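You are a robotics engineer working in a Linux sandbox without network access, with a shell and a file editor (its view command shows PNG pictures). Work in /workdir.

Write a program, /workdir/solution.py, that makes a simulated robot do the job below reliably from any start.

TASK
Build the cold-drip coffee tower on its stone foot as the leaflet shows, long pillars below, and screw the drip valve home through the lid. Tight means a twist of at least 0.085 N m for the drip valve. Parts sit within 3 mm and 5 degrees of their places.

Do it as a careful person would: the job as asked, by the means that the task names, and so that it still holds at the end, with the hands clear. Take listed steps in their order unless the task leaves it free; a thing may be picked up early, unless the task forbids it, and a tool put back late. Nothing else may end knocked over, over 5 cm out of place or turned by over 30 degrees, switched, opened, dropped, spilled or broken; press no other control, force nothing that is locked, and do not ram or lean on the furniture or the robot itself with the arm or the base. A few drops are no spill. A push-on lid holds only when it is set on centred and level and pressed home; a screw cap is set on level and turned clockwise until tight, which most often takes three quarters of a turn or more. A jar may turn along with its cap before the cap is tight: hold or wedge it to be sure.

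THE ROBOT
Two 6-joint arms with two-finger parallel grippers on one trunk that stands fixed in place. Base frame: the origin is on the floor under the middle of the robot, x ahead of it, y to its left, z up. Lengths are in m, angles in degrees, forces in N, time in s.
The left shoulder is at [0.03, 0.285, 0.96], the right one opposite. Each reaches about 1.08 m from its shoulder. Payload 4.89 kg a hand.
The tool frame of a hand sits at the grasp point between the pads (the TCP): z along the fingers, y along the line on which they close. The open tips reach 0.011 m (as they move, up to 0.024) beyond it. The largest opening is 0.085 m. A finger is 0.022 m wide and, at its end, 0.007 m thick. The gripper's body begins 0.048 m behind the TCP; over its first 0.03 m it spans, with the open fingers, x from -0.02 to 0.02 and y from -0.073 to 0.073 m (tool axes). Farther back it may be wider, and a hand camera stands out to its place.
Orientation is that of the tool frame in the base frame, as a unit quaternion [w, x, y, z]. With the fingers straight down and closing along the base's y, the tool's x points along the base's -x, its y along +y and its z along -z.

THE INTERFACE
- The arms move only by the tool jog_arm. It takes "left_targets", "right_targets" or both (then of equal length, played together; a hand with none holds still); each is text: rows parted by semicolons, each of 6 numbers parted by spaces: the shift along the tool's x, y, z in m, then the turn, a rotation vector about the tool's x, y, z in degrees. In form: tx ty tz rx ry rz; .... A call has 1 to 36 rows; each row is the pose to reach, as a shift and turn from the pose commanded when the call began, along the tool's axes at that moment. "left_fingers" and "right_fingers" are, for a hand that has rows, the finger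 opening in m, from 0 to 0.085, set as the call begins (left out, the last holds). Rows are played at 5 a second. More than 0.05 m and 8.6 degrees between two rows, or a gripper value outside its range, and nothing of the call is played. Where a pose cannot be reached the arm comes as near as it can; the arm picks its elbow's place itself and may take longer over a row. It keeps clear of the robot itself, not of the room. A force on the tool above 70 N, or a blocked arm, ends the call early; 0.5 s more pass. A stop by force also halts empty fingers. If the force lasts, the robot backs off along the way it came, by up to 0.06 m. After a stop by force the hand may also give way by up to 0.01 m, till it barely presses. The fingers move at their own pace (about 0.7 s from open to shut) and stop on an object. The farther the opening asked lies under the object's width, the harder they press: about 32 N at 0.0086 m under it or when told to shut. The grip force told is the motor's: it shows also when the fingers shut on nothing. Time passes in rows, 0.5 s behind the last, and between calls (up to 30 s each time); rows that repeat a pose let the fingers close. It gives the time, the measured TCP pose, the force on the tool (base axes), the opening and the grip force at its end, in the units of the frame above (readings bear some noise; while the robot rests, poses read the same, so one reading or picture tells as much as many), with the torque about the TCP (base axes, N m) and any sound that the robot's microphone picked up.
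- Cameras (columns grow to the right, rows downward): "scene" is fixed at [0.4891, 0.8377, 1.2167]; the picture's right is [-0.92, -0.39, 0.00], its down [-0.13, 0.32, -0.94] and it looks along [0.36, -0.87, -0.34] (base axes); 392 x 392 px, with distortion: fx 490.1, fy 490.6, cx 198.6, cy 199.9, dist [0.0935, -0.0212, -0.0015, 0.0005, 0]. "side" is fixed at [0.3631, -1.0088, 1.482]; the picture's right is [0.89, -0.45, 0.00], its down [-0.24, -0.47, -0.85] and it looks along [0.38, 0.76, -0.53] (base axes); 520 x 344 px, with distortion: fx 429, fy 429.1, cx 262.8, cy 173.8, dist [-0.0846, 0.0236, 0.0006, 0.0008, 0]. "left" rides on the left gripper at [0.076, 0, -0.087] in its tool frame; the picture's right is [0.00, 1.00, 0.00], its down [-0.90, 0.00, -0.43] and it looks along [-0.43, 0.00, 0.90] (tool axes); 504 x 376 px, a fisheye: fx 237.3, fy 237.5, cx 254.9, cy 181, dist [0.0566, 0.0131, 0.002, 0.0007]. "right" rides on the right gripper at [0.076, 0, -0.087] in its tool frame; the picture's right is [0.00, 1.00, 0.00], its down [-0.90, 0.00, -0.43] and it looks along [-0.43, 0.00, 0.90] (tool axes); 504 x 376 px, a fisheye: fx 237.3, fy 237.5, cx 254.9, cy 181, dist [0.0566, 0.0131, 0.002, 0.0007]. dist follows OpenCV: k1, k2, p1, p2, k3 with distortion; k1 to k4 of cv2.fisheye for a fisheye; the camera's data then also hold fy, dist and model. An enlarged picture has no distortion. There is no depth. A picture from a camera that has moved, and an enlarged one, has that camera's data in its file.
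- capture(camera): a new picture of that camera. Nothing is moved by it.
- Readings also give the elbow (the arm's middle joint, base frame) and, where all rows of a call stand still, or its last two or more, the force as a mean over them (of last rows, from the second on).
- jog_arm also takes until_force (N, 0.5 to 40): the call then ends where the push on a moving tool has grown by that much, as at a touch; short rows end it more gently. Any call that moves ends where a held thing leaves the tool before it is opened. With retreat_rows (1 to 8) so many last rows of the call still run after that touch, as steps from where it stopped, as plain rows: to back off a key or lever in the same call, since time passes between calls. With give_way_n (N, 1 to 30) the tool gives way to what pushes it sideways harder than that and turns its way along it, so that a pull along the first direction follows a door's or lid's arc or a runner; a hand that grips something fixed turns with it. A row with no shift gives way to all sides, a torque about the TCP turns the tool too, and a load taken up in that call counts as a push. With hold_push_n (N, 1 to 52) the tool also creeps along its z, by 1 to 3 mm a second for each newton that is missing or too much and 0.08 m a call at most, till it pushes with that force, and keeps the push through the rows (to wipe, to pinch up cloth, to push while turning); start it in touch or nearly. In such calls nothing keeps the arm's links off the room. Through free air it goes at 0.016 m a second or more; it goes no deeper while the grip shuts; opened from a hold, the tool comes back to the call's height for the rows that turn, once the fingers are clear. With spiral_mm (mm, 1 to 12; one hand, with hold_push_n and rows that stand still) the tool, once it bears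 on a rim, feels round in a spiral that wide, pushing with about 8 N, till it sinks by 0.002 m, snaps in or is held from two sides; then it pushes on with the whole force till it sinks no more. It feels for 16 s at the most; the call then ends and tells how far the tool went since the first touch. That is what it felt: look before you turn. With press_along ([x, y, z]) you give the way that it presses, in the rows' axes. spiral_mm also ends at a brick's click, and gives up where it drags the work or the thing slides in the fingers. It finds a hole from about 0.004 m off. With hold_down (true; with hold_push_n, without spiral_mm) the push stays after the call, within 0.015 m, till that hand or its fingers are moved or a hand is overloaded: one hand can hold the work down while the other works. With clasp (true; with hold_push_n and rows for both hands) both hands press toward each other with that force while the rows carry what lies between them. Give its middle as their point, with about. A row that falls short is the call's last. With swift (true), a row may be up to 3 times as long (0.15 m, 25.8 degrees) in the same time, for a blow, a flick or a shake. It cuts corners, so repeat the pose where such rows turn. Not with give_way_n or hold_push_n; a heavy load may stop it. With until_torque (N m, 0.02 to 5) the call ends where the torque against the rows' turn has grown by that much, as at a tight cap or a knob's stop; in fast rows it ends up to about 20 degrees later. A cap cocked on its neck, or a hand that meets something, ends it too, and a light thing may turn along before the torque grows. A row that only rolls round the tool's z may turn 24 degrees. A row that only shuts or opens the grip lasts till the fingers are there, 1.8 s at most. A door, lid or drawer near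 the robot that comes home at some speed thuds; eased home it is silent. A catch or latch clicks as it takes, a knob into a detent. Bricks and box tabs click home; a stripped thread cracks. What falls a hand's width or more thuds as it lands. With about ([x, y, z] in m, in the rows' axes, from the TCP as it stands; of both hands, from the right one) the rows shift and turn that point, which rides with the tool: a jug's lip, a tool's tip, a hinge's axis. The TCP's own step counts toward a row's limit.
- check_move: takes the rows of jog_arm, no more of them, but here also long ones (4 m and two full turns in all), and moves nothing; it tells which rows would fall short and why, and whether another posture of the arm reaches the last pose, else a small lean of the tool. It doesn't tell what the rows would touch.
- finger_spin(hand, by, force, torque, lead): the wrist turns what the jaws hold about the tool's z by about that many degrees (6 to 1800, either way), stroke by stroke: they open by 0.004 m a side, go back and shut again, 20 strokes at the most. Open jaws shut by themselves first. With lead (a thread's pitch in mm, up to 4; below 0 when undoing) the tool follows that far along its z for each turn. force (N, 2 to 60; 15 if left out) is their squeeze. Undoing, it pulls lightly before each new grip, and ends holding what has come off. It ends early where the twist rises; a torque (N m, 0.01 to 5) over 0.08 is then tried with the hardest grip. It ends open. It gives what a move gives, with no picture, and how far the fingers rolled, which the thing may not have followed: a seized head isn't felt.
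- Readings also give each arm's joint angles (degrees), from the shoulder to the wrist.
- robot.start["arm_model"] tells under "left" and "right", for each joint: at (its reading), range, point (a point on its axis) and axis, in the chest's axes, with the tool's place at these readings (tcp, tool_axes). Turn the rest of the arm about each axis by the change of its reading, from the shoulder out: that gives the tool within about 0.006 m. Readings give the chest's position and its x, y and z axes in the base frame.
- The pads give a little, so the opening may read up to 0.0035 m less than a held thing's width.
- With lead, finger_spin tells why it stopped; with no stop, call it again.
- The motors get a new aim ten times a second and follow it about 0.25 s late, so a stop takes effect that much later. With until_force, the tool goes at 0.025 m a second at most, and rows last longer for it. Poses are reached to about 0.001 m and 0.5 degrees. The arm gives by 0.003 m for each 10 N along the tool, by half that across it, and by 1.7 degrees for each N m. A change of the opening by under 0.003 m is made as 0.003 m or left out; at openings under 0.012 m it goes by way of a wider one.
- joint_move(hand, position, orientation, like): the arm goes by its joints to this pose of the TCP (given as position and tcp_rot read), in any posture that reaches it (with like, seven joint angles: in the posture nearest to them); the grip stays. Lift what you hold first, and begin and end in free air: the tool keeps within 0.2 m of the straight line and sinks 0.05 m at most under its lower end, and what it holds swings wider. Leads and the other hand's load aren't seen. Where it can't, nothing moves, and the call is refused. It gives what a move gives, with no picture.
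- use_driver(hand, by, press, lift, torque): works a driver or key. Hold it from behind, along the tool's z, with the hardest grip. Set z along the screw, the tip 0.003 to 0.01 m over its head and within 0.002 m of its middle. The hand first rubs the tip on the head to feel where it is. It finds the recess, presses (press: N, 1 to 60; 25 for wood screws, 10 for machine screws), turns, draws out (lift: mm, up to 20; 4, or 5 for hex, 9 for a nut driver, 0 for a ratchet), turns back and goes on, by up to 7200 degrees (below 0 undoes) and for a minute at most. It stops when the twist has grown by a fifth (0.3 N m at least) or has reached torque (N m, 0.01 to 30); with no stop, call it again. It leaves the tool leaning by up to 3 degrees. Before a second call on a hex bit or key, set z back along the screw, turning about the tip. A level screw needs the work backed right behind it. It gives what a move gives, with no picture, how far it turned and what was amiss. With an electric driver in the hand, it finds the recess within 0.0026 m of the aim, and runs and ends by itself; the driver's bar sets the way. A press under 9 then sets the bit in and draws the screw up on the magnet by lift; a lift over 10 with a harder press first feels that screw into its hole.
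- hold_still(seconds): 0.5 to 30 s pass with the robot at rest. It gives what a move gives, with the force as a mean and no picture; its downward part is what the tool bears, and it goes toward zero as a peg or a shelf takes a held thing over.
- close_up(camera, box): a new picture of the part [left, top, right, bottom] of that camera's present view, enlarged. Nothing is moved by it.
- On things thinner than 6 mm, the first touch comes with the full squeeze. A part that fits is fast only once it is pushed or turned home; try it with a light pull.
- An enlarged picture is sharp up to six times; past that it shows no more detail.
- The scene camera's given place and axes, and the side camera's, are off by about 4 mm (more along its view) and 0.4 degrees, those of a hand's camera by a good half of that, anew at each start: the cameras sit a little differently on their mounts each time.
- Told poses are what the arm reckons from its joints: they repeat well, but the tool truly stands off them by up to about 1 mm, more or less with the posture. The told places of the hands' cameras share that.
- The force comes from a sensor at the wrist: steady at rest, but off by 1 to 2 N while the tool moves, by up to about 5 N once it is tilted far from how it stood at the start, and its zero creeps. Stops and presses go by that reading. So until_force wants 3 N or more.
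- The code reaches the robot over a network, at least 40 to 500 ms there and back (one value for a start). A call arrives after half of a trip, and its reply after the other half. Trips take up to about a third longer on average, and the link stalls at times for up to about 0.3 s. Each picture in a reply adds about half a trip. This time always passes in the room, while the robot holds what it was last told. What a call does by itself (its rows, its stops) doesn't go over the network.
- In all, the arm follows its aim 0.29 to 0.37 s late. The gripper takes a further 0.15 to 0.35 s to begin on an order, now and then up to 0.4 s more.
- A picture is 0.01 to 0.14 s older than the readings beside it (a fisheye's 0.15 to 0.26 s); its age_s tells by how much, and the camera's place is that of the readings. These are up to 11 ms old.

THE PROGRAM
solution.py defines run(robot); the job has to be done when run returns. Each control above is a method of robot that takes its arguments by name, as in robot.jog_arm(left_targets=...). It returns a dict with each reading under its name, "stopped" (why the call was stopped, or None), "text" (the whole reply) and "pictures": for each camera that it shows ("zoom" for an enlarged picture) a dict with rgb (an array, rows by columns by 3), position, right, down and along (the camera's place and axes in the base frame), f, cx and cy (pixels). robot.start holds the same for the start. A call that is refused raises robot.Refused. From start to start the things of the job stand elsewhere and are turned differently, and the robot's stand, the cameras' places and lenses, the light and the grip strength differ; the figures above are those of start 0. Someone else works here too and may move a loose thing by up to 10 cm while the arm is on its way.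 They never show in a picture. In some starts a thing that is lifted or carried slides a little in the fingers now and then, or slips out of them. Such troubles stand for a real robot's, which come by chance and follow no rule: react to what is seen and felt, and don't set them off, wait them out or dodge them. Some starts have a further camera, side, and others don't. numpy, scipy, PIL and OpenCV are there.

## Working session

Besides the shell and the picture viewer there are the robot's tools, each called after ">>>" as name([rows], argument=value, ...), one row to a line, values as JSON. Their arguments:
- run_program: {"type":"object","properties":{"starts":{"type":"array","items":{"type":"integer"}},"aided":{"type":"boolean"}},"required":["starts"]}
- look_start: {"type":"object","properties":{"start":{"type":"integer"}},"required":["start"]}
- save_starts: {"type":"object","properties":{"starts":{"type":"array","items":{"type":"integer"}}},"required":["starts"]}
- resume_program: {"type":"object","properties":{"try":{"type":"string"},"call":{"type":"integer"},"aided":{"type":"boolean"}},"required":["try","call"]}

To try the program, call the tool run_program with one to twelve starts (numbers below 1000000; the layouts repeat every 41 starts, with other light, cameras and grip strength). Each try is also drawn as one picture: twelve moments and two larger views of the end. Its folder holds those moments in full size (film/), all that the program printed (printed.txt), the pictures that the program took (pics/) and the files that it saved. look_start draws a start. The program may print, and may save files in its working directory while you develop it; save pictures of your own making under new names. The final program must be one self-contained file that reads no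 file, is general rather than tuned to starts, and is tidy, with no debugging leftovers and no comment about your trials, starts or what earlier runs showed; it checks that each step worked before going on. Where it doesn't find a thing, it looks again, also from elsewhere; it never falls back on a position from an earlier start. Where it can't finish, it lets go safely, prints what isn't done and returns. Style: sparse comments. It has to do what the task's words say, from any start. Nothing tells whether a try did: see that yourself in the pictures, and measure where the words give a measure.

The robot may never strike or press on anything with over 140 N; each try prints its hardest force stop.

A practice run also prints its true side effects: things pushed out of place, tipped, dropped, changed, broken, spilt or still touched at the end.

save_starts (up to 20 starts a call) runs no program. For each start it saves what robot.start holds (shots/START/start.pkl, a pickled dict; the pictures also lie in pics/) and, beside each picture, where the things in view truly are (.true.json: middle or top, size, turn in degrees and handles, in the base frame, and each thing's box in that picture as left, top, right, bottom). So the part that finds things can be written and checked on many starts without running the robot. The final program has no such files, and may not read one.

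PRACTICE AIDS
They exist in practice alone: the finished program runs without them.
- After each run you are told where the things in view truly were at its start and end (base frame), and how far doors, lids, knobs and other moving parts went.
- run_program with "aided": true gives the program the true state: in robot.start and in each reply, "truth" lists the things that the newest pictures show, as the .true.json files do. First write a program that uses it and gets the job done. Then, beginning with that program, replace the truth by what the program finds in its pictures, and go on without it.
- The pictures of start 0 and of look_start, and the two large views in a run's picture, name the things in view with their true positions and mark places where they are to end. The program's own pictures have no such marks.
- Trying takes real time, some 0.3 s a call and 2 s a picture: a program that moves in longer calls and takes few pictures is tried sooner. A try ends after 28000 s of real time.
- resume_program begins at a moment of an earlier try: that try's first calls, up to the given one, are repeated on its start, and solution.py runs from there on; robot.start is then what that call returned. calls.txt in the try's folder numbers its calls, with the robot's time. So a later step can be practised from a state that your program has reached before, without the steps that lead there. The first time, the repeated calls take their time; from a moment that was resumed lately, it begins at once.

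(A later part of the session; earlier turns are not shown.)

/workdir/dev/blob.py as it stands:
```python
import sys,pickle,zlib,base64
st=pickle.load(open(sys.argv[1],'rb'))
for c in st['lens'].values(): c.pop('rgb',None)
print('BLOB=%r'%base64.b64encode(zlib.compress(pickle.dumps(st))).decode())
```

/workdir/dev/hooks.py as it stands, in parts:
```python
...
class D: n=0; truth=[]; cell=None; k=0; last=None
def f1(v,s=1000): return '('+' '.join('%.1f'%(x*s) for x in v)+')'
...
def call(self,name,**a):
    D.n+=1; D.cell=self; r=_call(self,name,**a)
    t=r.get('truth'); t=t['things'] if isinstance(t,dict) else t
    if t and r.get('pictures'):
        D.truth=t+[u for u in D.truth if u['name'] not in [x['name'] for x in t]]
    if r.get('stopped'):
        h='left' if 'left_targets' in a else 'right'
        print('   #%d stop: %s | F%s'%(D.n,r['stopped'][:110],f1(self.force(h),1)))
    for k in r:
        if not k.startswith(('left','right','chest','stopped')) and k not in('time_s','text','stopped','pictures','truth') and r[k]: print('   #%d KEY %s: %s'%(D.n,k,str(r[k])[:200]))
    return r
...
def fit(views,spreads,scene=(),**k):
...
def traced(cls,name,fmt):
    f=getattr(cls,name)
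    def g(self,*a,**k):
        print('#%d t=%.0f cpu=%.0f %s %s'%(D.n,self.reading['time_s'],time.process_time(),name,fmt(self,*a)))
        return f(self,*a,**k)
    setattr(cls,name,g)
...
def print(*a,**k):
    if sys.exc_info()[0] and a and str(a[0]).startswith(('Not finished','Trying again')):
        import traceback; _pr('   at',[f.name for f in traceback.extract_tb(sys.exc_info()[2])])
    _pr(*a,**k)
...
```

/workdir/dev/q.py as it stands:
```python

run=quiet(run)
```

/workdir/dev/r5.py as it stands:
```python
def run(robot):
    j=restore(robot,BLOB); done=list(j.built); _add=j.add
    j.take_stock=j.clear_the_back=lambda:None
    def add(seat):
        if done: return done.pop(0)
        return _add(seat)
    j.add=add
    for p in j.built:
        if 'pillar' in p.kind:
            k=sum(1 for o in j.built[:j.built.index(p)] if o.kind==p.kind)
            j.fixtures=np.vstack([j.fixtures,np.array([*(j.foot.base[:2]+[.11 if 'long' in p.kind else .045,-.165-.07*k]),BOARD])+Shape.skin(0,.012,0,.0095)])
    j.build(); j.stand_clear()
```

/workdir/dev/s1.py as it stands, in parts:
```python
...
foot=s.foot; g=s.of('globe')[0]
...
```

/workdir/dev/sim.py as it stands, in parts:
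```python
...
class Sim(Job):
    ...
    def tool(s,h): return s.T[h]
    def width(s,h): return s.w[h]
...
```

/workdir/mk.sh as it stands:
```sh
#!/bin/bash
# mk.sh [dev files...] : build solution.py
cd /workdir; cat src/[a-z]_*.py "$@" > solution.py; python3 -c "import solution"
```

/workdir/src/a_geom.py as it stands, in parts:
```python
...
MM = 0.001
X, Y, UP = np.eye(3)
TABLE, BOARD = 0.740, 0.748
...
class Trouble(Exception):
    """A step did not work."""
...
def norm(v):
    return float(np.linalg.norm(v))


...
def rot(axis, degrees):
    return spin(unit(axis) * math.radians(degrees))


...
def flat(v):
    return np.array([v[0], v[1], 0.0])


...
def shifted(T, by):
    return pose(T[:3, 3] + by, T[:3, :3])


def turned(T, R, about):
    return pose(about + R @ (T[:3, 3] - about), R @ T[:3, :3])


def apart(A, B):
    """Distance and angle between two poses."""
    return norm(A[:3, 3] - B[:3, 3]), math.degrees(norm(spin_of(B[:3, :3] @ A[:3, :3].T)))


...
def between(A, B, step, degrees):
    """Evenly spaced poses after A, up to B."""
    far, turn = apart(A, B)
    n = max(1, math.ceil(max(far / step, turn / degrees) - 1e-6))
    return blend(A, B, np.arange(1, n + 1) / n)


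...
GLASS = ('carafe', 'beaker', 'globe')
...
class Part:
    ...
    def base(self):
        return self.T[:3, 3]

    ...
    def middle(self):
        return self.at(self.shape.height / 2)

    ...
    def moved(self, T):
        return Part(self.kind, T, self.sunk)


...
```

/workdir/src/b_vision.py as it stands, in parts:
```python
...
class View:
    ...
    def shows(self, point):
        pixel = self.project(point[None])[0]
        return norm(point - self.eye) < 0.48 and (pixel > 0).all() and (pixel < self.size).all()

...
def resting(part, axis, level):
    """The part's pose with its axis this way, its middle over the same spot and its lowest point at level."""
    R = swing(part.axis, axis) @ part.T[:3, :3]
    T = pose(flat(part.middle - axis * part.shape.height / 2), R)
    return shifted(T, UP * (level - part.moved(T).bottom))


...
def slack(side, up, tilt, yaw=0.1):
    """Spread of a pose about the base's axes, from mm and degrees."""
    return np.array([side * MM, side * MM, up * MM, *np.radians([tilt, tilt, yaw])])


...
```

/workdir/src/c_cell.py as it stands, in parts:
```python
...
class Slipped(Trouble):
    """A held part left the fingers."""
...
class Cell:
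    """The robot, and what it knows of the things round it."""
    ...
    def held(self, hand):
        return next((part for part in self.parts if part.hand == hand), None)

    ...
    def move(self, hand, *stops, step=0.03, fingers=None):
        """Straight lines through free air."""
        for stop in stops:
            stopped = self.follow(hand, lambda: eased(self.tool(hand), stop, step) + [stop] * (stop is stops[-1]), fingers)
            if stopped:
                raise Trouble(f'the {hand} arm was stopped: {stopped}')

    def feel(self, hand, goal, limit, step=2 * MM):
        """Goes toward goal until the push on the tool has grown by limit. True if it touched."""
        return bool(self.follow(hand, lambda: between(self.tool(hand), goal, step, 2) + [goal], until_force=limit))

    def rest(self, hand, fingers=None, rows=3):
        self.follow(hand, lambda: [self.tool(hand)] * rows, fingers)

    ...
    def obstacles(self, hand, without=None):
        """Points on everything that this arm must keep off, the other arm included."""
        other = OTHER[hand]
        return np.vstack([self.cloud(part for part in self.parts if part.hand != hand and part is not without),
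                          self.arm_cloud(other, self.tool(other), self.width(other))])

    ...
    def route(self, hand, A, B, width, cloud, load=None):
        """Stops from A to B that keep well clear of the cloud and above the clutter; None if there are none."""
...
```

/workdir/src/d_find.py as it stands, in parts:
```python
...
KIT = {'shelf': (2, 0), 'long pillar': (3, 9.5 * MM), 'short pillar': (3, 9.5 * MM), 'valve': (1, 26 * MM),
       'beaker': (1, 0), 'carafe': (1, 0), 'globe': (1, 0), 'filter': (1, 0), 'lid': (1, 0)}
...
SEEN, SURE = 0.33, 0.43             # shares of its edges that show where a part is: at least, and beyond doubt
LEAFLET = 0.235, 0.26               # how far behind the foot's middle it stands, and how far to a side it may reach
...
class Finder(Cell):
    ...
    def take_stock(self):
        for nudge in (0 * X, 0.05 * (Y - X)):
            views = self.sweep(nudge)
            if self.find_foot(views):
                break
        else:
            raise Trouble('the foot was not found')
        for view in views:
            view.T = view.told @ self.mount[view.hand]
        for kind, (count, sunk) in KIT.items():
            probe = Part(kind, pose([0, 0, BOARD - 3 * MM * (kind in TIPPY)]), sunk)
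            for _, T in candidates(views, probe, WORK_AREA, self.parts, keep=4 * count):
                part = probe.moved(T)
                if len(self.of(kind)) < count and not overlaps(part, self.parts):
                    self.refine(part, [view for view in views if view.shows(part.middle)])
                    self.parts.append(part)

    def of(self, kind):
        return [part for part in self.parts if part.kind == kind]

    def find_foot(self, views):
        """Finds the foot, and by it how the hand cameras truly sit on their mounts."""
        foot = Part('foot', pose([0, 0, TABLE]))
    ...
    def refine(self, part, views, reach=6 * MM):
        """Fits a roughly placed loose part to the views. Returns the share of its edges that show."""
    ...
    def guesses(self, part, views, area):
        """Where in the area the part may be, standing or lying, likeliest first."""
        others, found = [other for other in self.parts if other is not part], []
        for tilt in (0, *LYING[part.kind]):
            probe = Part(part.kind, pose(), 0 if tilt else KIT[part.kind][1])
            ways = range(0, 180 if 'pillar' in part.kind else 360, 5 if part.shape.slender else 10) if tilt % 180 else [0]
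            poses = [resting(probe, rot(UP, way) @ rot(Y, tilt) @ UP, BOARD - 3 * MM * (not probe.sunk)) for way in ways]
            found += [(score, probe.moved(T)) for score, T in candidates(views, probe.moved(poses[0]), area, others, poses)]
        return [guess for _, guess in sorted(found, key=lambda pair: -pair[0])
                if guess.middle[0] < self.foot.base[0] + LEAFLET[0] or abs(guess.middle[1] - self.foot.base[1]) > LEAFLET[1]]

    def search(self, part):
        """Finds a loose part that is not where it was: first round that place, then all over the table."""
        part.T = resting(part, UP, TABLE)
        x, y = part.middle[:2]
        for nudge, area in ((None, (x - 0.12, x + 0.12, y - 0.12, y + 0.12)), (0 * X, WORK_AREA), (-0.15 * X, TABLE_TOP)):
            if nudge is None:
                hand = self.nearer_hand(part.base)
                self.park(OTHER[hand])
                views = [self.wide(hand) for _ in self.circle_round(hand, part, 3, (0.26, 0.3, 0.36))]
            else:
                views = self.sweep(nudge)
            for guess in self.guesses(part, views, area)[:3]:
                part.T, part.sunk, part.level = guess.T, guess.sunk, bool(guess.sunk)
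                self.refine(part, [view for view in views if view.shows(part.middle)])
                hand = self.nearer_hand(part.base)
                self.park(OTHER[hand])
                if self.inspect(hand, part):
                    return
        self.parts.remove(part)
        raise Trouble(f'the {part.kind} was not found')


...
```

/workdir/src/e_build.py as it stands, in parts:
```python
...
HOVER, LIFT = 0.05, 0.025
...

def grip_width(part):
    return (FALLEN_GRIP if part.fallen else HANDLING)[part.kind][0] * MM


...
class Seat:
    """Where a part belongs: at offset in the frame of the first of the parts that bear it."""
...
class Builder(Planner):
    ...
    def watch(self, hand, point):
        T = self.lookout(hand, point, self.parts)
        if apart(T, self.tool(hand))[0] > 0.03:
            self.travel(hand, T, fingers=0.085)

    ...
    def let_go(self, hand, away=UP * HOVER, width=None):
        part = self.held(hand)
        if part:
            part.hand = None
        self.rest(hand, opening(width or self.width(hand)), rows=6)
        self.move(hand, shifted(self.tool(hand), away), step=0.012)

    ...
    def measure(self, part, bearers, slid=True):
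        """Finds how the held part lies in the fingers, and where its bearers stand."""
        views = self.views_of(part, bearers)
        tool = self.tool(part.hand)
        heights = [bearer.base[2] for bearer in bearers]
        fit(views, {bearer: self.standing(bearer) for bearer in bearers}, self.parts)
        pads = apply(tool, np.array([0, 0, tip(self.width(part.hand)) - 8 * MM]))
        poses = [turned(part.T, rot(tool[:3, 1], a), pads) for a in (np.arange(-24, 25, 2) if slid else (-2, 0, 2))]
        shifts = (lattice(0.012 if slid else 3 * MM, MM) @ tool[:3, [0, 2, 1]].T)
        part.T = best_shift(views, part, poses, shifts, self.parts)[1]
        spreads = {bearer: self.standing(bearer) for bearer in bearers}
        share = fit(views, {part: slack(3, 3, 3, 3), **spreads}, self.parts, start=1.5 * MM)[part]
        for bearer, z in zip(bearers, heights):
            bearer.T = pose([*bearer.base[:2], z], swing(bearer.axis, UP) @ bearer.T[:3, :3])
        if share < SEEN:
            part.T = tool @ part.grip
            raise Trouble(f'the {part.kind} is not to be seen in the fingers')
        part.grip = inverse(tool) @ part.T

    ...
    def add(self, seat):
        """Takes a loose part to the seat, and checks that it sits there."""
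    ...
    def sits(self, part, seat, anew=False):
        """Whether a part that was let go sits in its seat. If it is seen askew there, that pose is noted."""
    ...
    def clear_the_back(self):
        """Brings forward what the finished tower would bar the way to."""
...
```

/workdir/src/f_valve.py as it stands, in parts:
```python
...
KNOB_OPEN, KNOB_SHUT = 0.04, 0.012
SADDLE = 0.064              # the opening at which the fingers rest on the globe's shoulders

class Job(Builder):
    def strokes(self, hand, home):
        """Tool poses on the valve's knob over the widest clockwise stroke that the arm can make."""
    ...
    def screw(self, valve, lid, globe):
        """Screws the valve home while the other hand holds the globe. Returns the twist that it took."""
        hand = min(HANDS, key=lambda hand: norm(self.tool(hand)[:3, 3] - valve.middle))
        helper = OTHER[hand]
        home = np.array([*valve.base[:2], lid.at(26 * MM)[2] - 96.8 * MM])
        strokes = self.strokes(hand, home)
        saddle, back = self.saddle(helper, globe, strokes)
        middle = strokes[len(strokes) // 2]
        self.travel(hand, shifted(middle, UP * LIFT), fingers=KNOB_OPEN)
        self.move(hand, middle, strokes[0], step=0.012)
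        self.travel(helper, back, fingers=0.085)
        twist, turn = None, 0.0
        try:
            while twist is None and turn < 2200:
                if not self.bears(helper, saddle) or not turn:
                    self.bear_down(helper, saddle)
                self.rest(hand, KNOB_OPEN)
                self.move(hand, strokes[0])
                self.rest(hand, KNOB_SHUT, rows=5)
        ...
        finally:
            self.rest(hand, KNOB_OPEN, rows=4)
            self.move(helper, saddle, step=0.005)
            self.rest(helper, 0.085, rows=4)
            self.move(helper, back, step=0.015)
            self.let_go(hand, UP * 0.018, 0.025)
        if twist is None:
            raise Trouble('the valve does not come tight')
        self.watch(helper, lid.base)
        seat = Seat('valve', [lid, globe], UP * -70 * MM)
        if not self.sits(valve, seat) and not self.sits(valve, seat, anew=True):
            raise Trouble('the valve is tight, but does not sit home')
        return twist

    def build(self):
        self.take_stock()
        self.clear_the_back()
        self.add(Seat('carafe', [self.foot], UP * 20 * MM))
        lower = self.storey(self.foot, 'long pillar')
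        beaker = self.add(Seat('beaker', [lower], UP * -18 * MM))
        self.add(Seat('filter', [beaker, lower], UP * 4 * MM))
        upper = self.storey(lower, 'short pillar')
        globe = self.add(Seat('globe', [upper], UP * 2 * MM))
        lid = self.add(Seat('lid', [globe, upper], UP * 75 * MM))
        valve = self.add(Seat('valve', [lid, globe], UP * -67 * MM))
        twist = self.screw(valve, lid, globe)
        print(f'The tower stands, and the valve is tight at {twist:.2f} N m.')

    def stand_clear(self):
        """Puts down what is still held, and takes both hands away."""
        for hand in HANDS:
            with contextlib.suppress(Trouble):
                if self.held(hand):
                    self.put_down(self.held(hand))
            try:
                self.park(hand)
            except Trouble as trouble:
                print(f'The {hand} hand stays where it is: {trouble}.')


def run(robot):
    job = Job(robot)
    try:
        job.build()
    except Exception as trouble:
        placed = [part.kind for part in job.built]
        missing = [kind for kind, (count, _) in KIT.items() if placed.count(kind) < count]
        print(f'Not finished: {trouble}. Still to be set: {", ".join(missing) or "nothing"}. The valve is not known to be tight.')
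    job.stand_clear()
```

```bash
cd /workdir; head -48 runs/026_start56/log.txt | cut -c1-190; ls runs/026_start56/ov* | head -8
```

```text
#249 t=528 cpu=1 add short pillar
#249 t=528 cpu=2 pick right short pillar yaw 12 lean 19 room 70
   #251 pick short pillar q=0.15 at(825.6 -333.8 746.9) moved(-0.4 -1.3 0.0) err(54.8 -130.8 35.9) tilt 1.2/90 
   at ['persist', 'work', 'fetch', 'g', 'pick']
Trying again: the short pillar is no longer where it was.
     seat error (-76.9 252.1 136.9) turn(0.2 -0.2 0.0)
#252 t=534 cpu=2 search short pillar
   #259 refine short pillar q=0.57 at(797.4 -239.4 754.3) moved(-0.1 0.5 -1.8) err(0.3 0.4 -3.0) tilt 90.4/90 
   #264 refine short pillar q=0.70 at(797.9 -239.4 756.9) moved(0.4 -0.0 0.3) err(0.2 0.0 0.1) tilt 89.8/90 
#264 t=577 cpu=20 hand_over short pillar by right z(-0.0 0.0 -1.0) x(-0.6 0.8 0.0) z(0.9 0.0 -0.5) x(-0.5 0.0 -0.9) z(-0.3 -0.3 -0.9) x(-0.6 0.8 -0.0)
#265 t=585 cpu=20 pick right short pillar yaw -55 lean 0 room 65
   #269 pick short pillar q=0.65 at(744.8 -164.2 756.9) moved(0.3 0.3 -0.4) err(0.4 0.3 0.0) tilt 89.8/90 
   #278 measure short pillar q=0.67 at(595.5 -29.0 979.6) moved(-2.4 0.2 0.3) err(-1.0 -0.7 0.2) tilt 30.7/150 
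#285 t=640 cpu=21 insert yaw -85 w 18.0 F 38
   #287 measure shelf q=0.70 at(784.5 -29.3 874.2) moved(-0.1 0.6 -0.0) err(-0.5 0.7 0.2) tilt 0.1/0 
   #287 measure short pillar q=0.57 at(752.7 -86.9 918.4) moved(0.0 -1.0 0.3) err(-0.4 -0.5 0.4) tilt 1.8/179 0.70
     seat error (0.1 4.5 -34.7) turn(1.8 0.1 0.0)
   #290 measure shelf q=0.69 at(784.5 -29.2 874.2) moved(-0.0 -0.1 -0.0) err(-0.5 0.8 0.2) tilt 0.1/0 
   #290 measure short pillar q=0.54 at(753.3 -81.4 900.6) moved(-0.0 0.8 -0.3) err(-0.8 0.3 0.6) tilt 0.4/179 0.69
     seat error (-0.3 -1.2 -16.8) turn(-0.3 0.2 0.0)
     seat error (-0.3 0.3 -11.9) turn(0.1 -0.0 0.0)
   #294 measure shelf q=0.70 at(784.3 -29.4 874.2) moved(-0.2 -0.2 -0.0) err(-0.7 0.6 0.2) tilt 0.1/0 
   #294 measure short pillar q=0.58 at(752.8 -82.9 883.9) moved(-0.3 0.3 -0.1) err(-1.1 0.2 0.9) tilt 0.2/180 0.70
     seat error (0.0 0.1 -0.2) turn(0.1 -0.1 0.0)
   #298 sits shelf q=0.67 at(784.3 -29.5 874.2) moved(0.1 -0.0 0.0) err(-0.7 0.5 0.2) tilt 0.1/0 
   #298 sits short pillar q=0.53 at(753.0 -82.9 884.2) moved(0.2 -0.1 0.5) err(-1.2 0.2 1.2) tilt 0.2/180 
     seat error (-0.1 0.0 -0.5) turn(0.1 0.1 0.0)
#298 t=654 cpu=22 add shelf
#299 t=659 cpu=24 pick left shelf yaw -24 lean 19 room 53
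   #302 pick shelf q=0.70 at(917.8 310.1 747.4) moved(-0.9 1.6 1.1) err(-0.2 -0.9 -0.6) tilt 0.2/0 
#308 t=685 cpu=25 insert yaw -25 w 51.8 F 38
   #310 measure shelf q=0.68 at(784.5 -29.8 874.2) moved(0.2 -0.4 -0.1) err(-0.5 0.2 0.2) tilt 0.1/0 0.38 0.59 0.61
   #310 measure shelf q=0.71 at(785.9 -28.2 1002.6) moved(0.8 1.6 -0.3) err(-0.1 -0.2 0.6) tilt 0.2/0 0.68 0.38 0.59 0.62
     seat error (-1.4 -1.2 -35.4) turn(0.0 0.2 0.1)
   #313 measure shelf q=0.67 at(784.5 -30.1 874.2) moved(-0.0 -0.1 -0.0) err(-0.5 -0.1 0.2) tilt 0.0/0 0.34 0.55 0.61
   #313 measure shelf q=0.72 at(784.4 -29.5 984.4) moved(-0.1 -0.0 -0.2) err(-0.6 -0.5 0.4) tilt 0.2/0 0.66 0.34 0.55 0.62
     seat error (0.2 0.0 -17.2) turn(-0.1 0.2 0.0)
     seat error (-0.5 0.4 -12.1) turn(-0.2 -0.3 -0.6)
   #317 measure shelf q=0.65 at(784.8 -30.2 874.2) moved(0.3 -0.1 -0.0) err(-0.2 -1.2 0.2) tilt 0.0/0 0.29 0.49 0.62
   #317 measure shelf q=0.72 at(785.0 -29.3 967.6) moved(0.3 -0.2 -0.2) err(0.1 -0.3 0.6) tilt 0.2/0 0.65 0.29 0.50 0.62
     seat error (-0.7 -0.0 -0.3) turn(0.2 -0.1 -0.2)
   #321 sits shelf q=0.65 at(784.7 -29.8 874.2) moved(-0.1 0.3 -0.0) err(-0.3 0.2 0.2) tilt 0.0/0 0.26 0.52 0.60
   #321 sits shelf q=0.73 at(784.5 -29.8 967.7) moved(0.1 -0.5 0.4) err(-0.5 -0.8 0.7) tilt 0.2/0 
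     seat error (0.0 0.3 -0.5) turn(0.0 -0.2 -0.2)
#321 t=701 cpu=26 add globe
   #326 refine globe q=0.62 at(964.9 82.5 747.9) moved(-0.6 2.3 1.1) err(-1.2 -0.2 1.8) tilt 13.6/14 
#326 t=712 cpu=29 pick left globe yaw -53 lean 25 room 39
   #329 pick globe q=0.62 at(964.6 82.0 747.7) moved(0.7 -0.4 -0.2) err(-1.5 -0.6 1.7) tilt 13.5/14 
runs/026_start56/ov_251.jpg
runs/026_start56/ov_264.jpg
runs/026_start56/ov_269.jpg
runs/026_start56/ov_278.jpg
runs/026_start56/ov_287.jpg
runs/026_start56/ov_290.jpg
runs/026_start56/ov_294.jpg
runs/026_start56/ov_298.jpg
```

```bash
cd /workdir; python3 dev/blob.py runs/025_start65/state_368.pkl > /tmp/blob.py; ./mk.sh dev/hooks.py /tmp/blob.py dev/r5.py dev/q.py; python3 dev/sheet.py 2 0.7 runs/026_start56/ov_{264,269,278,287}.jpg
```

```text
(no output)
```

>>> resume_program(try="runs/025_start65", call=385, aided=true)

```text
start 65: the program ran to its end; ended at 1502 s after 253 calls; force stops 0; side effects: none; picture: runs/027_start65/film.png
truly, at the start (base frame, m): tower foot middle [0.785, -0.03, 0.752], turned -90.0 degrees; long pillar middle [0.895, -0.195, 0.812], turned -90.0 degrees; long pillar middle [0.895, -0.265, 0.812], turned -90.0 degrees; long pillar middle [0.895, -0.335, 0.812], turned -90.0 degrees; ring shelf middle [0.786, 0.168, 0.757], turned -87.0 degrees; short pillar middle [0.83, -0.195, 0.795], turned -90.0 degrees; short pillar middle [0.83, -0.265, 0.795], turned -90.0 degrees; short pillar middle [0.83, -0.335, 0.795], turned -90.0 degrees; ring shelf middle [0.915, 0.307, 0.757], turned -87.0 degrees; coffee carafe middle [0.753, 0.372, 0.791], turned 6.0 degrees; grounds beaker middle [0.744, -0.205, 0.786], turned -90.0 degrees; stemmed filter middle [0.754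, -0.347, 0.793], turned 5.0 degrees; water globe middle [0.947, -0.03, 0.781], turned -46.0 degrees; globe lid middle [1.049, -0.4, 0.753], turned -133.0 degrees; drip valve middle [0.742, -0.4, 0.803], turned 90.0 degrees; pillar board middle [0.81, -0.305, 0.756], turned -90.0 degrees
truly, at the end (base frame, m): tower foot middle [0.785, -0.03, 0.752], turned -90.0 degrees; long pillar middle [0.847, -0.03, 0.819], turned -66.0 degrees; long pillar middle [0.754, 0.024, 0.819], turned -6.0 degrees; long pillar middle [0.754, -0.083, 0.819], turned -54.0 degrees; ring shelf middle [0.785, -0.03, 0.883], turned -90.0 degrees; short pillar middle [0.847, -0.03, 0.929], turned -67.0 degrees; short pillar middle [0.754, 0.024, 0.929], turned -91.0 degrees; short pillar middle [0.753, -0.083, 0.929], turned -78.0 degrees; ring shelf middle [0.784, -0.03, 0.976], turned -91.0 degrees; coffee carafe middle [0.785, -0.03, 0.803], turned -31.0 degrees; grounds beaker middle [0.785, -0.03, 0.894], turned -78.0 degrees; stemmed filter middle [0.785, -0.03, 0.905], turned -32.0 degrees; water globe middle [0.785, -0.03, 1.01], turned -70.0 degrees; globe lid middle [0.786, -0.03, 1.057], turned -140.0 degrees; drip valve middle [0.785, -0.03, 1.029], turned 120.0 degrees
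Trying again: the lid is no longer where it was.
The tower stands, and the valve is tight at 0.34 N m.
```

View /tmp/a.png

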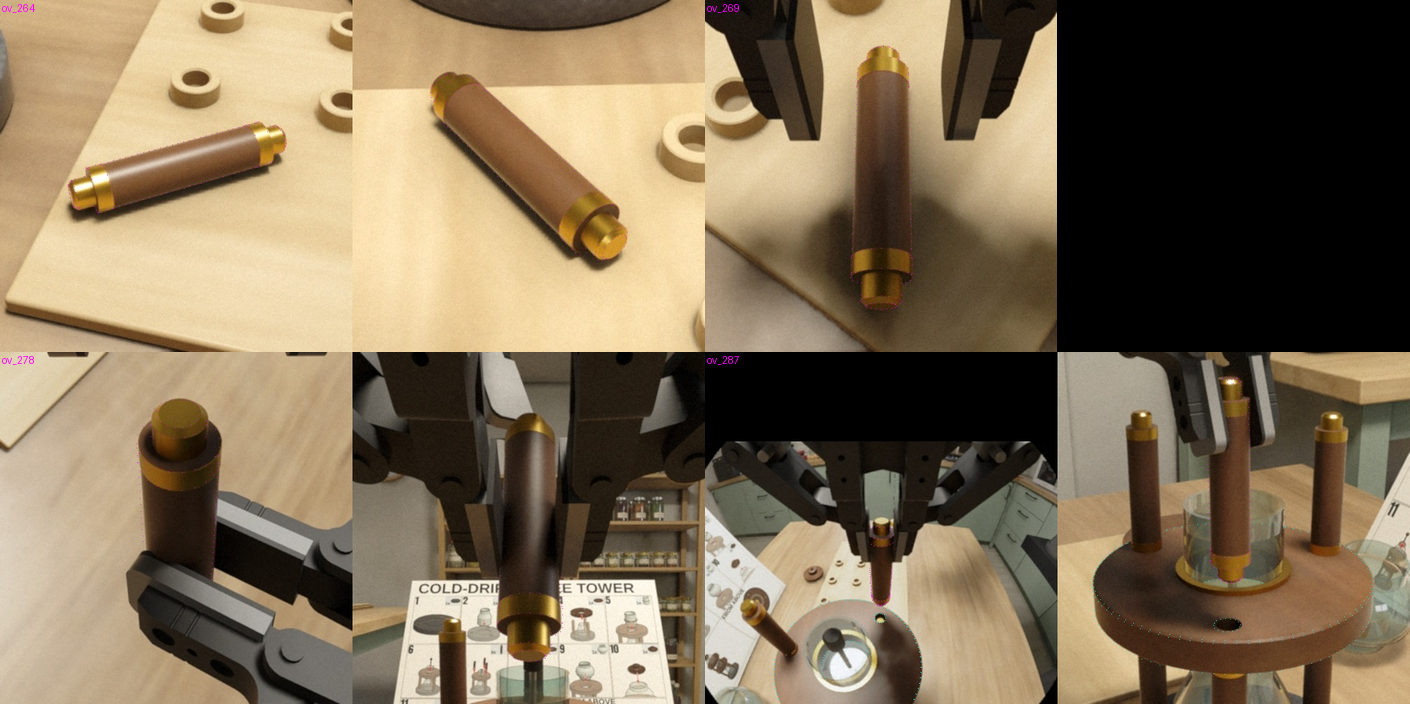

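```bash
cd /workdir; head -36 runs/027_start65/log.txt | cut -c1-190
```

```text
#368 t=818 cpu=1 add lid
   #372 refine lid q=0.09 at(1040.8 -411.1 755.1) moved(-1.1 0.1 0.5) err(194.1 -158.6 6.6) tilt 17.0/180 
   at ['persist', 'work', 'fetch']
Trying again: the lid is no longer where it was.
     seat error (-261.3 370.3 303.9) turn(0.1 -1.1 0.0)
#372 t=826 cpu=2 search lid
   #379 refine lid q=0.31 at(934.5 -332.1 772.7) moved(0.9 -1.8 2.9) err(73.5 -83.2 11.8) tilt 89.7/180 
   #384 refine lid q=0.11 at(928.6 -317.3 770.8) moved(0.8 -0.2 0.0) err(68.3 -68.9 5.6) tilt 108.8/180 
   #384 refine lid q=0.33 at(933.8 -330.7 769.8) moved(0.2 -3.5 -4.0) err(72.8 -81.7 9.0) tilt 89.1/180 
   #389 refine lid q=0.16 at(926.2 -328.0 772.1) moved(-1.1 -2.2 1.5) err(65.7 -78.9 7.5) tilt 106.5/180 
   #389 refine lid q=0.36 at(933.9 -373.3 768.9) moved(0.2 -0.0 1.1) err(72.9 -124.4 8.2) tilt 88.7/180 
   #394 refine lid q=0.18 at(926.8 -367.5 773.3) moved(-0.5 -2.1 0.6) err(66.3 -118.5 8.9) tilt 105.0/180 
   #412 refine lid q=0.53 at(975.2 605.9 773.5) moved(1.1 -2.3 -0.9) err(116.6 854.7 4.9) tilt 125.8/180 
   #418 refine lid q=0.14 at(969.5 607.2 772.5) moved(2.2 0.2 -2.0) err(112.2 859.7 3.2) tilt 129.7/180 
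   #418 refine lid q=0.63 at(841.3 -251.8 770.8) moved(0.2 0.1 1.1) err(-2.6 -1.1 -2.4) tilt 159.8/180 
   #423 refine lid q=0.76 at(847.0 -248.9 774.6) moved(0.1 0.3 1.1) err(-1.0 0.1 0.6) tilt 179.8/180 
#423 t=1018 cpu=149 hand_over lid by right z(-0.2 -0.0 -1.0) x(-1.0 -0.2 0.2) z(0.7 0.6 -0.3) x(-0.2 -0.2 -1.0) z(-0.5 -0.7 -0.6) x(-0.6 -0.2 0.8)
#424 t=1023 cpu=150 pick right lid yaw 10 lean 10 room 47
   #427 pick lid q=0.75 at(846.7 -249.2 774.8) moved(-0.3 -0.4 0.2) err(-1.3 -0.2 0.8) tilt 179.7/180 
   #436 measure lid q=0.67 at(598.3 -32.2 1019.4) moved(0.2 -0.1 0.0) err(-1.8 -1.8 0.3) tilt 95.0/95 
#444 t=1080 cpu=150 insert yaw -37 w 24.8 F 33
   #446 measure globe q=0.56 at(785.2 -30.7 969.1) moved(0.2 0.3 -0.1) err(-0.8 -0.7 0.2) tilt 0.0/0 0.64
   #446 measure lid q=0.61 at(784.3 -31.8 1077.3) moved(0.1 -1.1 0.9) err(-0.7 -0.7 -0.7) tilt 0.3/0 0.56 0.64
     seat error (1.0 1.0 -33.1) turn(0.3 0.1 0.0)
   #449 measure globe q=0.53 at(785.3 -30.6 969.1) moved(-0.0 0.2 -0.1) err(-0.8 -0.6 0.2) tilt 0.0/0 0.67
   #449 measure lid q=0.61 at(785.2 -30.7 1060.1) moved(0.8 -0.1 0.8) err(-0.8 -0.7 -0.9) tilt 0.3/0 0.53 0.67
     seat error (0.1 0.1 -16.0) turn(0.3 0.2 0.0)
     seat error (0.5 -0.2 -11.2) turn(-0.1 -0.2 0.0)
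   #451 stop: stopped in row 12 (left hand): the force on the tool changed by as much as was asked; the commanded pose now l | F(1.1 -2.2 0.6)
   #453 measure globe q=0.50 at(785.0 -30.6 969.1) moved(-0.3 -0.0 -0.1) err(-1.0 -0.6 0.2) tilt 0.0/0 0.68
   #453 measure lid q=0.62 at(785.6 -31.3 1043.6) moved(-0.1 -0.1 0.1) err(-0.4 -1.2 -0.4) tilt 0.4/0 0.50 0.68
     seat error (-0.5 0.6 0.6) turn(0.4 0.1 0.0)
   #457 sits globe q=0.52 at(785.2 -30.5 969.1) moved(0.2 0.1 -0.0) err(-0.8 -0.5 0.2) tilt 0.0/0 0.65
   #457 sits lid q=0.62 at(785.8 -31.5 1043.7) moved(0.8 -0.8 -0.5) err(-0.3 -1.5 -0.3) tilt 0.7/0 
     seat error (-0.6 1.0 0.4) turn(-0.2 0.7 0.0)
#457 t=1094 cpu=152 add valve
```

```bash
cd /workdir; for s in 43 44 45 47; do grep -h 'calibrate foot' runs/023_start$s/log.txt | tail -1 | cut -c1-130; grep -h 'confirm lid\|confirm valve' runs/023_start$s/log.txt | cut -c1-130; done; echo; grep -h 'sits \(lid\|valve\|globe\)' runs/026*/log.txt runs/027*/log.txt | cut -c1-130; for s in 55 57 58 59 60 61 62 63 64 66; do echo $s $(grep -h 'measure foot' runs/025_start$s/log.txt | tail -1 | grep -o 'at([^)]*)') $(grep -h 'sits \(lid\|valve\)' runs/025_start$s/log.txt | tail -2 | grep -o 'at([^)]*)'); done; ls -l --time-style=full-iso runs/025_start55/log.txt runs/025_start66/log.txt runs/025_start55/pics/000_left.png | cut -c30-120
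```

```text
   #36 calibrate foot q=0.80 at(785.4 -79.8 740.1) moved(-0.0 -0.0 0.0) err(0.4 0.2 0.1) tilt 0.1/0 
   #350 confirm lid q=0.67 at(784.1 -80.2 1042.9) moved(-0.1 0.2 -1.3) err(0.1 -0.2 -1.1) tilt 0.2/0 
   #536 confirm lid q=0.68 at(782.8 -80.1 1044.1) moved(-0.2 -0.2 -0.1) err(0.8 -0.1 0.1) tilt 0.0/0 0.46
   #536 confirm valve q=0.56 at(784.1 -81.3 974.3) moved(1.1 -1.4 0.1) err(0.7 -0.9 0.3) tilt 0.6/0 
   #36 calibrate foot q=0.79 at(834.4 19.9 740.0) moved(-0.0 -0.0 -0.0) err(-0.6 -0.1 0.0) tilt 0.1/0 
   #424 confirm lid q=0.68 at(834.7 20.3 1043.7) moved(0.5 -0.0 -0.5) err(-0.3 0.3 -0.3) tilt 0.2/0 
   #36 calibrate foot q=0.75 at(785.1 -79.7 740.1) moved(-0.0 -0.0 0.0) err(0.1 0.2 0.1) tilt 0.1/0 
   #369 confirm lid q=0.68 at(783.9 -77.4 1043.9) moved(-0.3 0.2 -0.4) err(-1.0 0.6 -0.1) tilt 0.2/0 
   #37 calibrate foot q=0.78 at(785.2 -129.7 740.1) moved(0.0 -0.0 0.0) err(0.2 0.3 0.1) tilt 0.0/0 
   #377 confirm lid q=0.69 at(785.0 -129.9 1043.7) moved(0.0 -0.1 -0.5) err(-0.0 0.1 -0.3) tilt 0.1/0 

   #348 sits globe q=0.58 at(784.4 -29.0 969.6) moved(0.1 0.4 0.4) err(-0.7 -0.0 0.7) tilt 0.1/0 
   #376 sits globe q=0.53 at(784.3 -28.9 969.2) moved(-0.0 -0.1 -0.0) err(-0.7 0.1 0.3) tilt 0.1/0 0.64
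   #376 sits lid q=0.64 at(784.3 -28.6 1043.7) moved(0.0 0.2 -0.5) err(-0.6 0.4 -0.3) tilt 0.3/0 
   #400 sits lid q=0.67 at(784.4 -29.2 1044.2) moved(0.1 -0.2 -0.0) err(-0.6 -0.2 0.2) tilt 0.0/0 0.47
   #400 sits valve q=0.50 at(784.3 -28.8 977.8) moved(0.0 0.2 0.7) err(-0.5 0.2 0.8) tilt 0.2/0 
   #507 sits lid q=0.65 at(784.1 -28.9 1044.1) moved(-0.3 0.3 -0.0) err(0.1 0.1 0.1) tilt 0.0/0 0.46
   #507 sits valve q=0.51 at(784.3 -29.8 974.7) moved(-0.1 -0.6 0.6) err(0.3 -1.1 0.7) tilt 0.7/0 
   #457 sits globe q=0.52 at(785.2 -30.5 969.1) moved(0.2 0.1 -0.0) err(-0.8 -0.5 0.2) tilt 0.0/0 0.65
   #457 sits lid q=0.62 at(785.8 -31.5 1043.7) moved(0.8 -0.8 -0.5) err(-0.3 -1.5 -0.3) tilt 0.7/0 
   #480 sits lid q=0.68 at(786.0 -30.4 1044.1) moved(-0.1 0.2 -0.0) err(-1.0 -0.4 0.1) tilt 0.0/0 0.51
   #480 sits valve q=0.50 at(785.4 -30.1 977.8) moved(-0.7 0.5 0.7) err(-0.7 -0.1 0.8) tilt 0.1/0 
   #619 sits lid q=0.65 at(785.3 -30.8 1044.0) moved(-0.7 -0.4 -0.1) err(-0.7 -0.8 0.0) tilt 0.0/0 0.46
   #619 sits valve q=0.50 at(785.1 -31.2 974.7) moved(-0.8 -0.7 0.6) err(-0.3 -1.1 0.7) tilt 0.4/0 
55 at(785.5 -30.1 740.1) at(783.5 -30.1 1044.1) at(784.5 -30.6 974.3)
57 at(784.4 -29.7 740.2) at(783.2 -30.1 1044.2) at(783.7 -30.9 974.4)
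58 at(785.0 -79.5 740.1) at(785.3 -79.4 1044.0) at(785.4 -79.7 974.2)
59 at(784.7 -29.7 740.1) at(783.7 -30.1 1044.1) at(784.3 -30.1 974.2)
60 at(784.9 -29.6 740.1) at(784.0 -30.4 1044.2) at(784.2 -29.5 975.1)
61 at(785.0 -79.4 740.1) at(784.6 -79.0 1044.1) at(785.6 -78.6 974.6)
62 at(784.0 20.7 740.1) at(782.8 20.1 1044.0) at(782.5 20.8 974.5)
63 at(834.7 -29.8 740.1) at(834.2 -30.3 1044.0) at(834.6 -30.7 974.4)
64 at(784.7 71.2 740.1) at(784.2 71.2 1044.1) at(784.7 71.2 974.0)
66 at(785.4 -29.3 740.1) at(784.4 -29.6 1044.1) at(785.2 -30.4 974.3)
52 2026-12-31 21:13:10.809827076 +0000 runs/025_start55/log.txt
89 1970-01-01 00:00:00.000000000 +0000 runs/025_start55/pics/000_left.png
31 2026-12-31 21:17:36.907948934 +0000 runs/025_start66/log.txt
```

```bash
cd /workdir; cp -r src dev/src_v3; python3 - <<'E'
def sub(s,a,b,new):
    i=s.index(a); j=s.index(b,i); return s[:i]+new+s[j:]
def rep(s,a,b):
    assert s.count(a)==1,(a,s.count(a)); return s.replace(a,b)
p='src/d_find.py'; s=open(p).read()
s=sub(s,"        return [guess for _, guess in sorted(found","    def search(",'''        behind = [guess for _, guess in found
                  if guess.middle[0] > self.foot.base[0] + LEAFLET[0] and abs(guess.middle[1] - self.foot.base[1]) < LEAFLET[1]]
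        rated = []
        for score, guess in sorted((pair for pair in found if pair[1] not in behind), key=lambda pair: -pair[0])[:6]:
            part.T, part.sunk, part.level = guess.T, guess.sunk, bool(guess.sunk)
            share = self.refine(part, [view for view in views if view.shows(part.middle)])
            if share > SEEN:
                rated.append((score + share, part.moved(part.T)))
        return [guess for _, guess in sorted(rated, key=lambda pair: -pair[0])]

''')
s=rep(s,'''                part.T, part.sunk, part.level = guess.T, guess.sunk, bool(guess.sunk)
                self.refine(part, [view for view in views if view.shows(part.middle)])
                hand''','''                part.T, part.sunk, part.level = guess.T, guess.sunk, bool(guess.sunk)
                hand''')
s=rep(s,'''        part.T = resting(part, UP, TABLE)
        x, y = part.middle[:2]
''','''        part.T = last = resting(part, UP, TABLE)
        x, y = part.middle[:2]
''')
s=rep(s,'''                    return
        self.parts.remove(part)''','''                    return
            part.T = last
        self.parts.remove(part)''')
s=rep(s,'''                    self.parts.append(part)

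''','''                    self.parts.append(part)
        for kind, (count, _) in KIT.items():
            while len(self.of(kind)) < count:
                self.parts.append(Part(kind, shifted(self.foot.T, -0.15 * Y)))
                self.search(self.parts[-1])

''')
open(p,'w').write(s)

p='src/e_build.py'; s=open(p).read()
s=rep(s,"def grip_width(part):",'''class Displaced(Exception):
    """What should bear a part is not where it was."""


def grip_width(part):''')
s=rep(s,'''        share = fit(views, {part: slack(3, 3, 3, 3), **spreads}, self.parts, start=1.5 * MM)[part]
''','''        shares = fit(views, {part: slack(3, 3, 3, 3), **spreads}, self.parts, start=1.5 * MM)
''')
s=rep(s,'''        if share < SEEN:
            part.T = tool @ part.grip
''','''        if bearers and max(shares[bearer] for bearer in bearers) < 0.75 * SEEN:
            raise Displaced(f'the {bearers[0].kind} is no longer where it was')
        if shares[part] < SEEN:
            part.T = tool @ part.grip
''')
open(p,'w').write(s)

p='src/f_valve.py'; s=open(p).read()
s=rep(s,'''        middle = strokes[len(strokes) // 2]
        self.travel(hand, shifted(middle, UP * LIFT), fingers=KNOB_OPEN)
        self.move(hand, middle, strokes[0], step=0.012)
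''','''        middle = strokes[len(strokes) // 2]
        self.go_to_knob(hand, middle)
        self.move(hand, strokes[0])
''')
s=sub(s,"        self.watch(helper, lid.base)\n","        lower = self.storey",'''        self.watch(helper, lid.base)
        self.check_home(valve, lid, globe)
        drift = flat(lid.base - self.foot.base)
        if norm(drift) > DRIFT:
            self.centre(hand, shifted(middle, flat(lid.base - home)), drift)
            self.check_home(valve, lid, globe)
        return twist

    def go_to_knob(self, hand, T):
        self.travel(hand, shifted(T, UP * LIFT), fingers=KNOB_OPEN)
        self.move(hand, T, step=0.012)

    def check_home(self, valve, lid, globe):
        seat = Seat('valve', [lid, globe], UP * -70 * MM)
        if not self.sits(valve, seat) and not self.sits(valve, seat, anew=True):
            raise Trouble('the valve is not seen to sit home')

    def centre(self, hand, T, drift):
        """Takes the knob at T and eases the top of the tower back over the foot, within the play of its joints."""
        self.go_to_knob(hand, T)
        self.rest(hand, KNOB_SHUT, rows=5)
        self.feel(hand, shifted(self.tool(hand), -drift), 8, step=0.4 * MM)
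        self.let_go(hand, UP * 0.018)
        for part in self.built[-3:]:
            part.T = shifted(part.T, -drift / 2)

    def begin(self):
        self.take_stock()
        self.clear_the_back()
        self.add(Seat('carafe', [self.foot], UP * 20 * MM))

    def build(self):
        try:
            self.begin()
        except Displaced as trouble:
            print(f'Starting anew: {trouble}.')
            self.stand_clear()
            self.begin()
''')
s=rep(s,"SADDLE = 0.064 ","DRIFT = 1.6 * MM            # how far the lid may end beside the foot's axis\nSADDLE = 0.064 ")
s=sub(s,"        print(f'Not finished","    job.stand_clear()",'''        print(f'Not finished: {trouble}. Still to be set: {", ".join(missing) or "nothing"}. '
              'The valve is not known to be tight and home.')
''')
open(p,'w').write(s)
E
cat > dev/drop.py <<'E'
DROPS=[('long pillar','filter','lid'),('valve','short pillar','shelf'),('long pillar','beaker','valve'),('filter','carafe','lid'),('long pillar','short pillar','globe'),('filter','valve','lid')]
_trav=Cell.travel
def travel(self,hand,goal,fingers=None):
    p=self.held(hand)
    if not hasattr(D,'rng'):
        D.rng=np.random.default_rng(int(abs(self.robot.start['right_position'][0]*1e4)+abs(self.robot.start['pictures']['left']['f']*10))); D.todo=list(DROPS[D.rng.integers(6)]); print('#DROPS',D.todo)
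    if p and p.kind in D.todo and sys._getframe(1).f_code.co_name=='fetch' and (p.kind!='long pillar' or D.rng.uniform()<.6 or len(self.built)==3):
        D.todo.remove(p.kind)
        if p.kind in GLASS:
            T=self.tool(hand); self.move(hand,shifted(turned(T,rot(T[:3,1],-38),p.middle),UP*.02))
        else:
            stops=self.route(hand,self.tool(hand),goal,self.width(hand),self.obstacles(hand),p); path=[]; a=self.tool(hand)
            for b in stops: path+=between(a,b,.02,4); a=b
            ok=[T for T in path if norm(flat((T@p.grip)[:3,3]-self.foot.base))>.13+p.shape.radius] or path[:1]
            for T in ok[:1+D.rng.integers(len(ok))]: last=T
            self.move(hand,*[s for s in stops if any(apart(s,T)[0]<1e-6 for T in path[:[id(T) for T in path].index(id(last))])],last)
        w=self.width(hand); p.hand=None; self.rest(hand,w+.02,rows=8); self.rest(hand,w,rows=3); self.call('capture',camera=hand)
        print('DROP',p.kind,'from',f1(p.middle))
        raise Slipped('dropped')
    return _trav(self,hand,goal,fingers)
Cell.travel=travel
traced(Job,'centre',lambda s,h,T,d:f1(d))
E
export OMP_NUM_THREADS=1 OPENBLAS_NUM_THREADS=1; timeout 500 python3 dev/simfall.py 1 7 30 19 38 | cut -c1-150; ./mk.sh dev/hooks.py dev/drop.py dev/q.py
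```

```text
7/1 ok
  ok long pillar 90/298 at[  7 -14] 4s r25
  ok filter 101/231 at[  5 -12] 5s r27
  ok short pillar 90/139 at[  3 -19] 3s r29
  ok short pillar 90/240 at[  2 -30] 3s r27
30/1 ok
  ok carafe 90/153 at[-14  14] 3s r19
  ok long pillar 90/323 at[ 10 -13] 4s r13
  FAIL long pillar 90/214 at[ 16 -24] 1s no hand gets at the long pillar. n=0
  ok long pillar 90/53 at[ -3 -28] 4s r30
  ok short pillar 90/276 at[ 13 -14] 3s r29
  ok globe 115/111 at[-13   2] 6s r24
  ok valve 85/185 at[ -4 -14] 2s r26
19/1 ok
  ok carafe 180/127 at[-5 33] 3s r27
  ok short pillar 90/130 at[  6 -13] 5s r26
  ok short pillar 90/30 at[ -5 -15] 5s r36
  ok short pillar 90/231 at[  0 -25] 5s r33
  ok lid 180/133 at[  8 -17] 5s r24
38/1 ok
  ok short pillar 90/181 at[ -4 -10] 4s r34
  FAIL short pillar 90/93 at[ -5 -25] 5s the left arm finds no free way. n=747
  ok lid 170/143 at[ 14 -29] 2s r28
  ok valve 85/299 at[-11 -39] 4s r30
```

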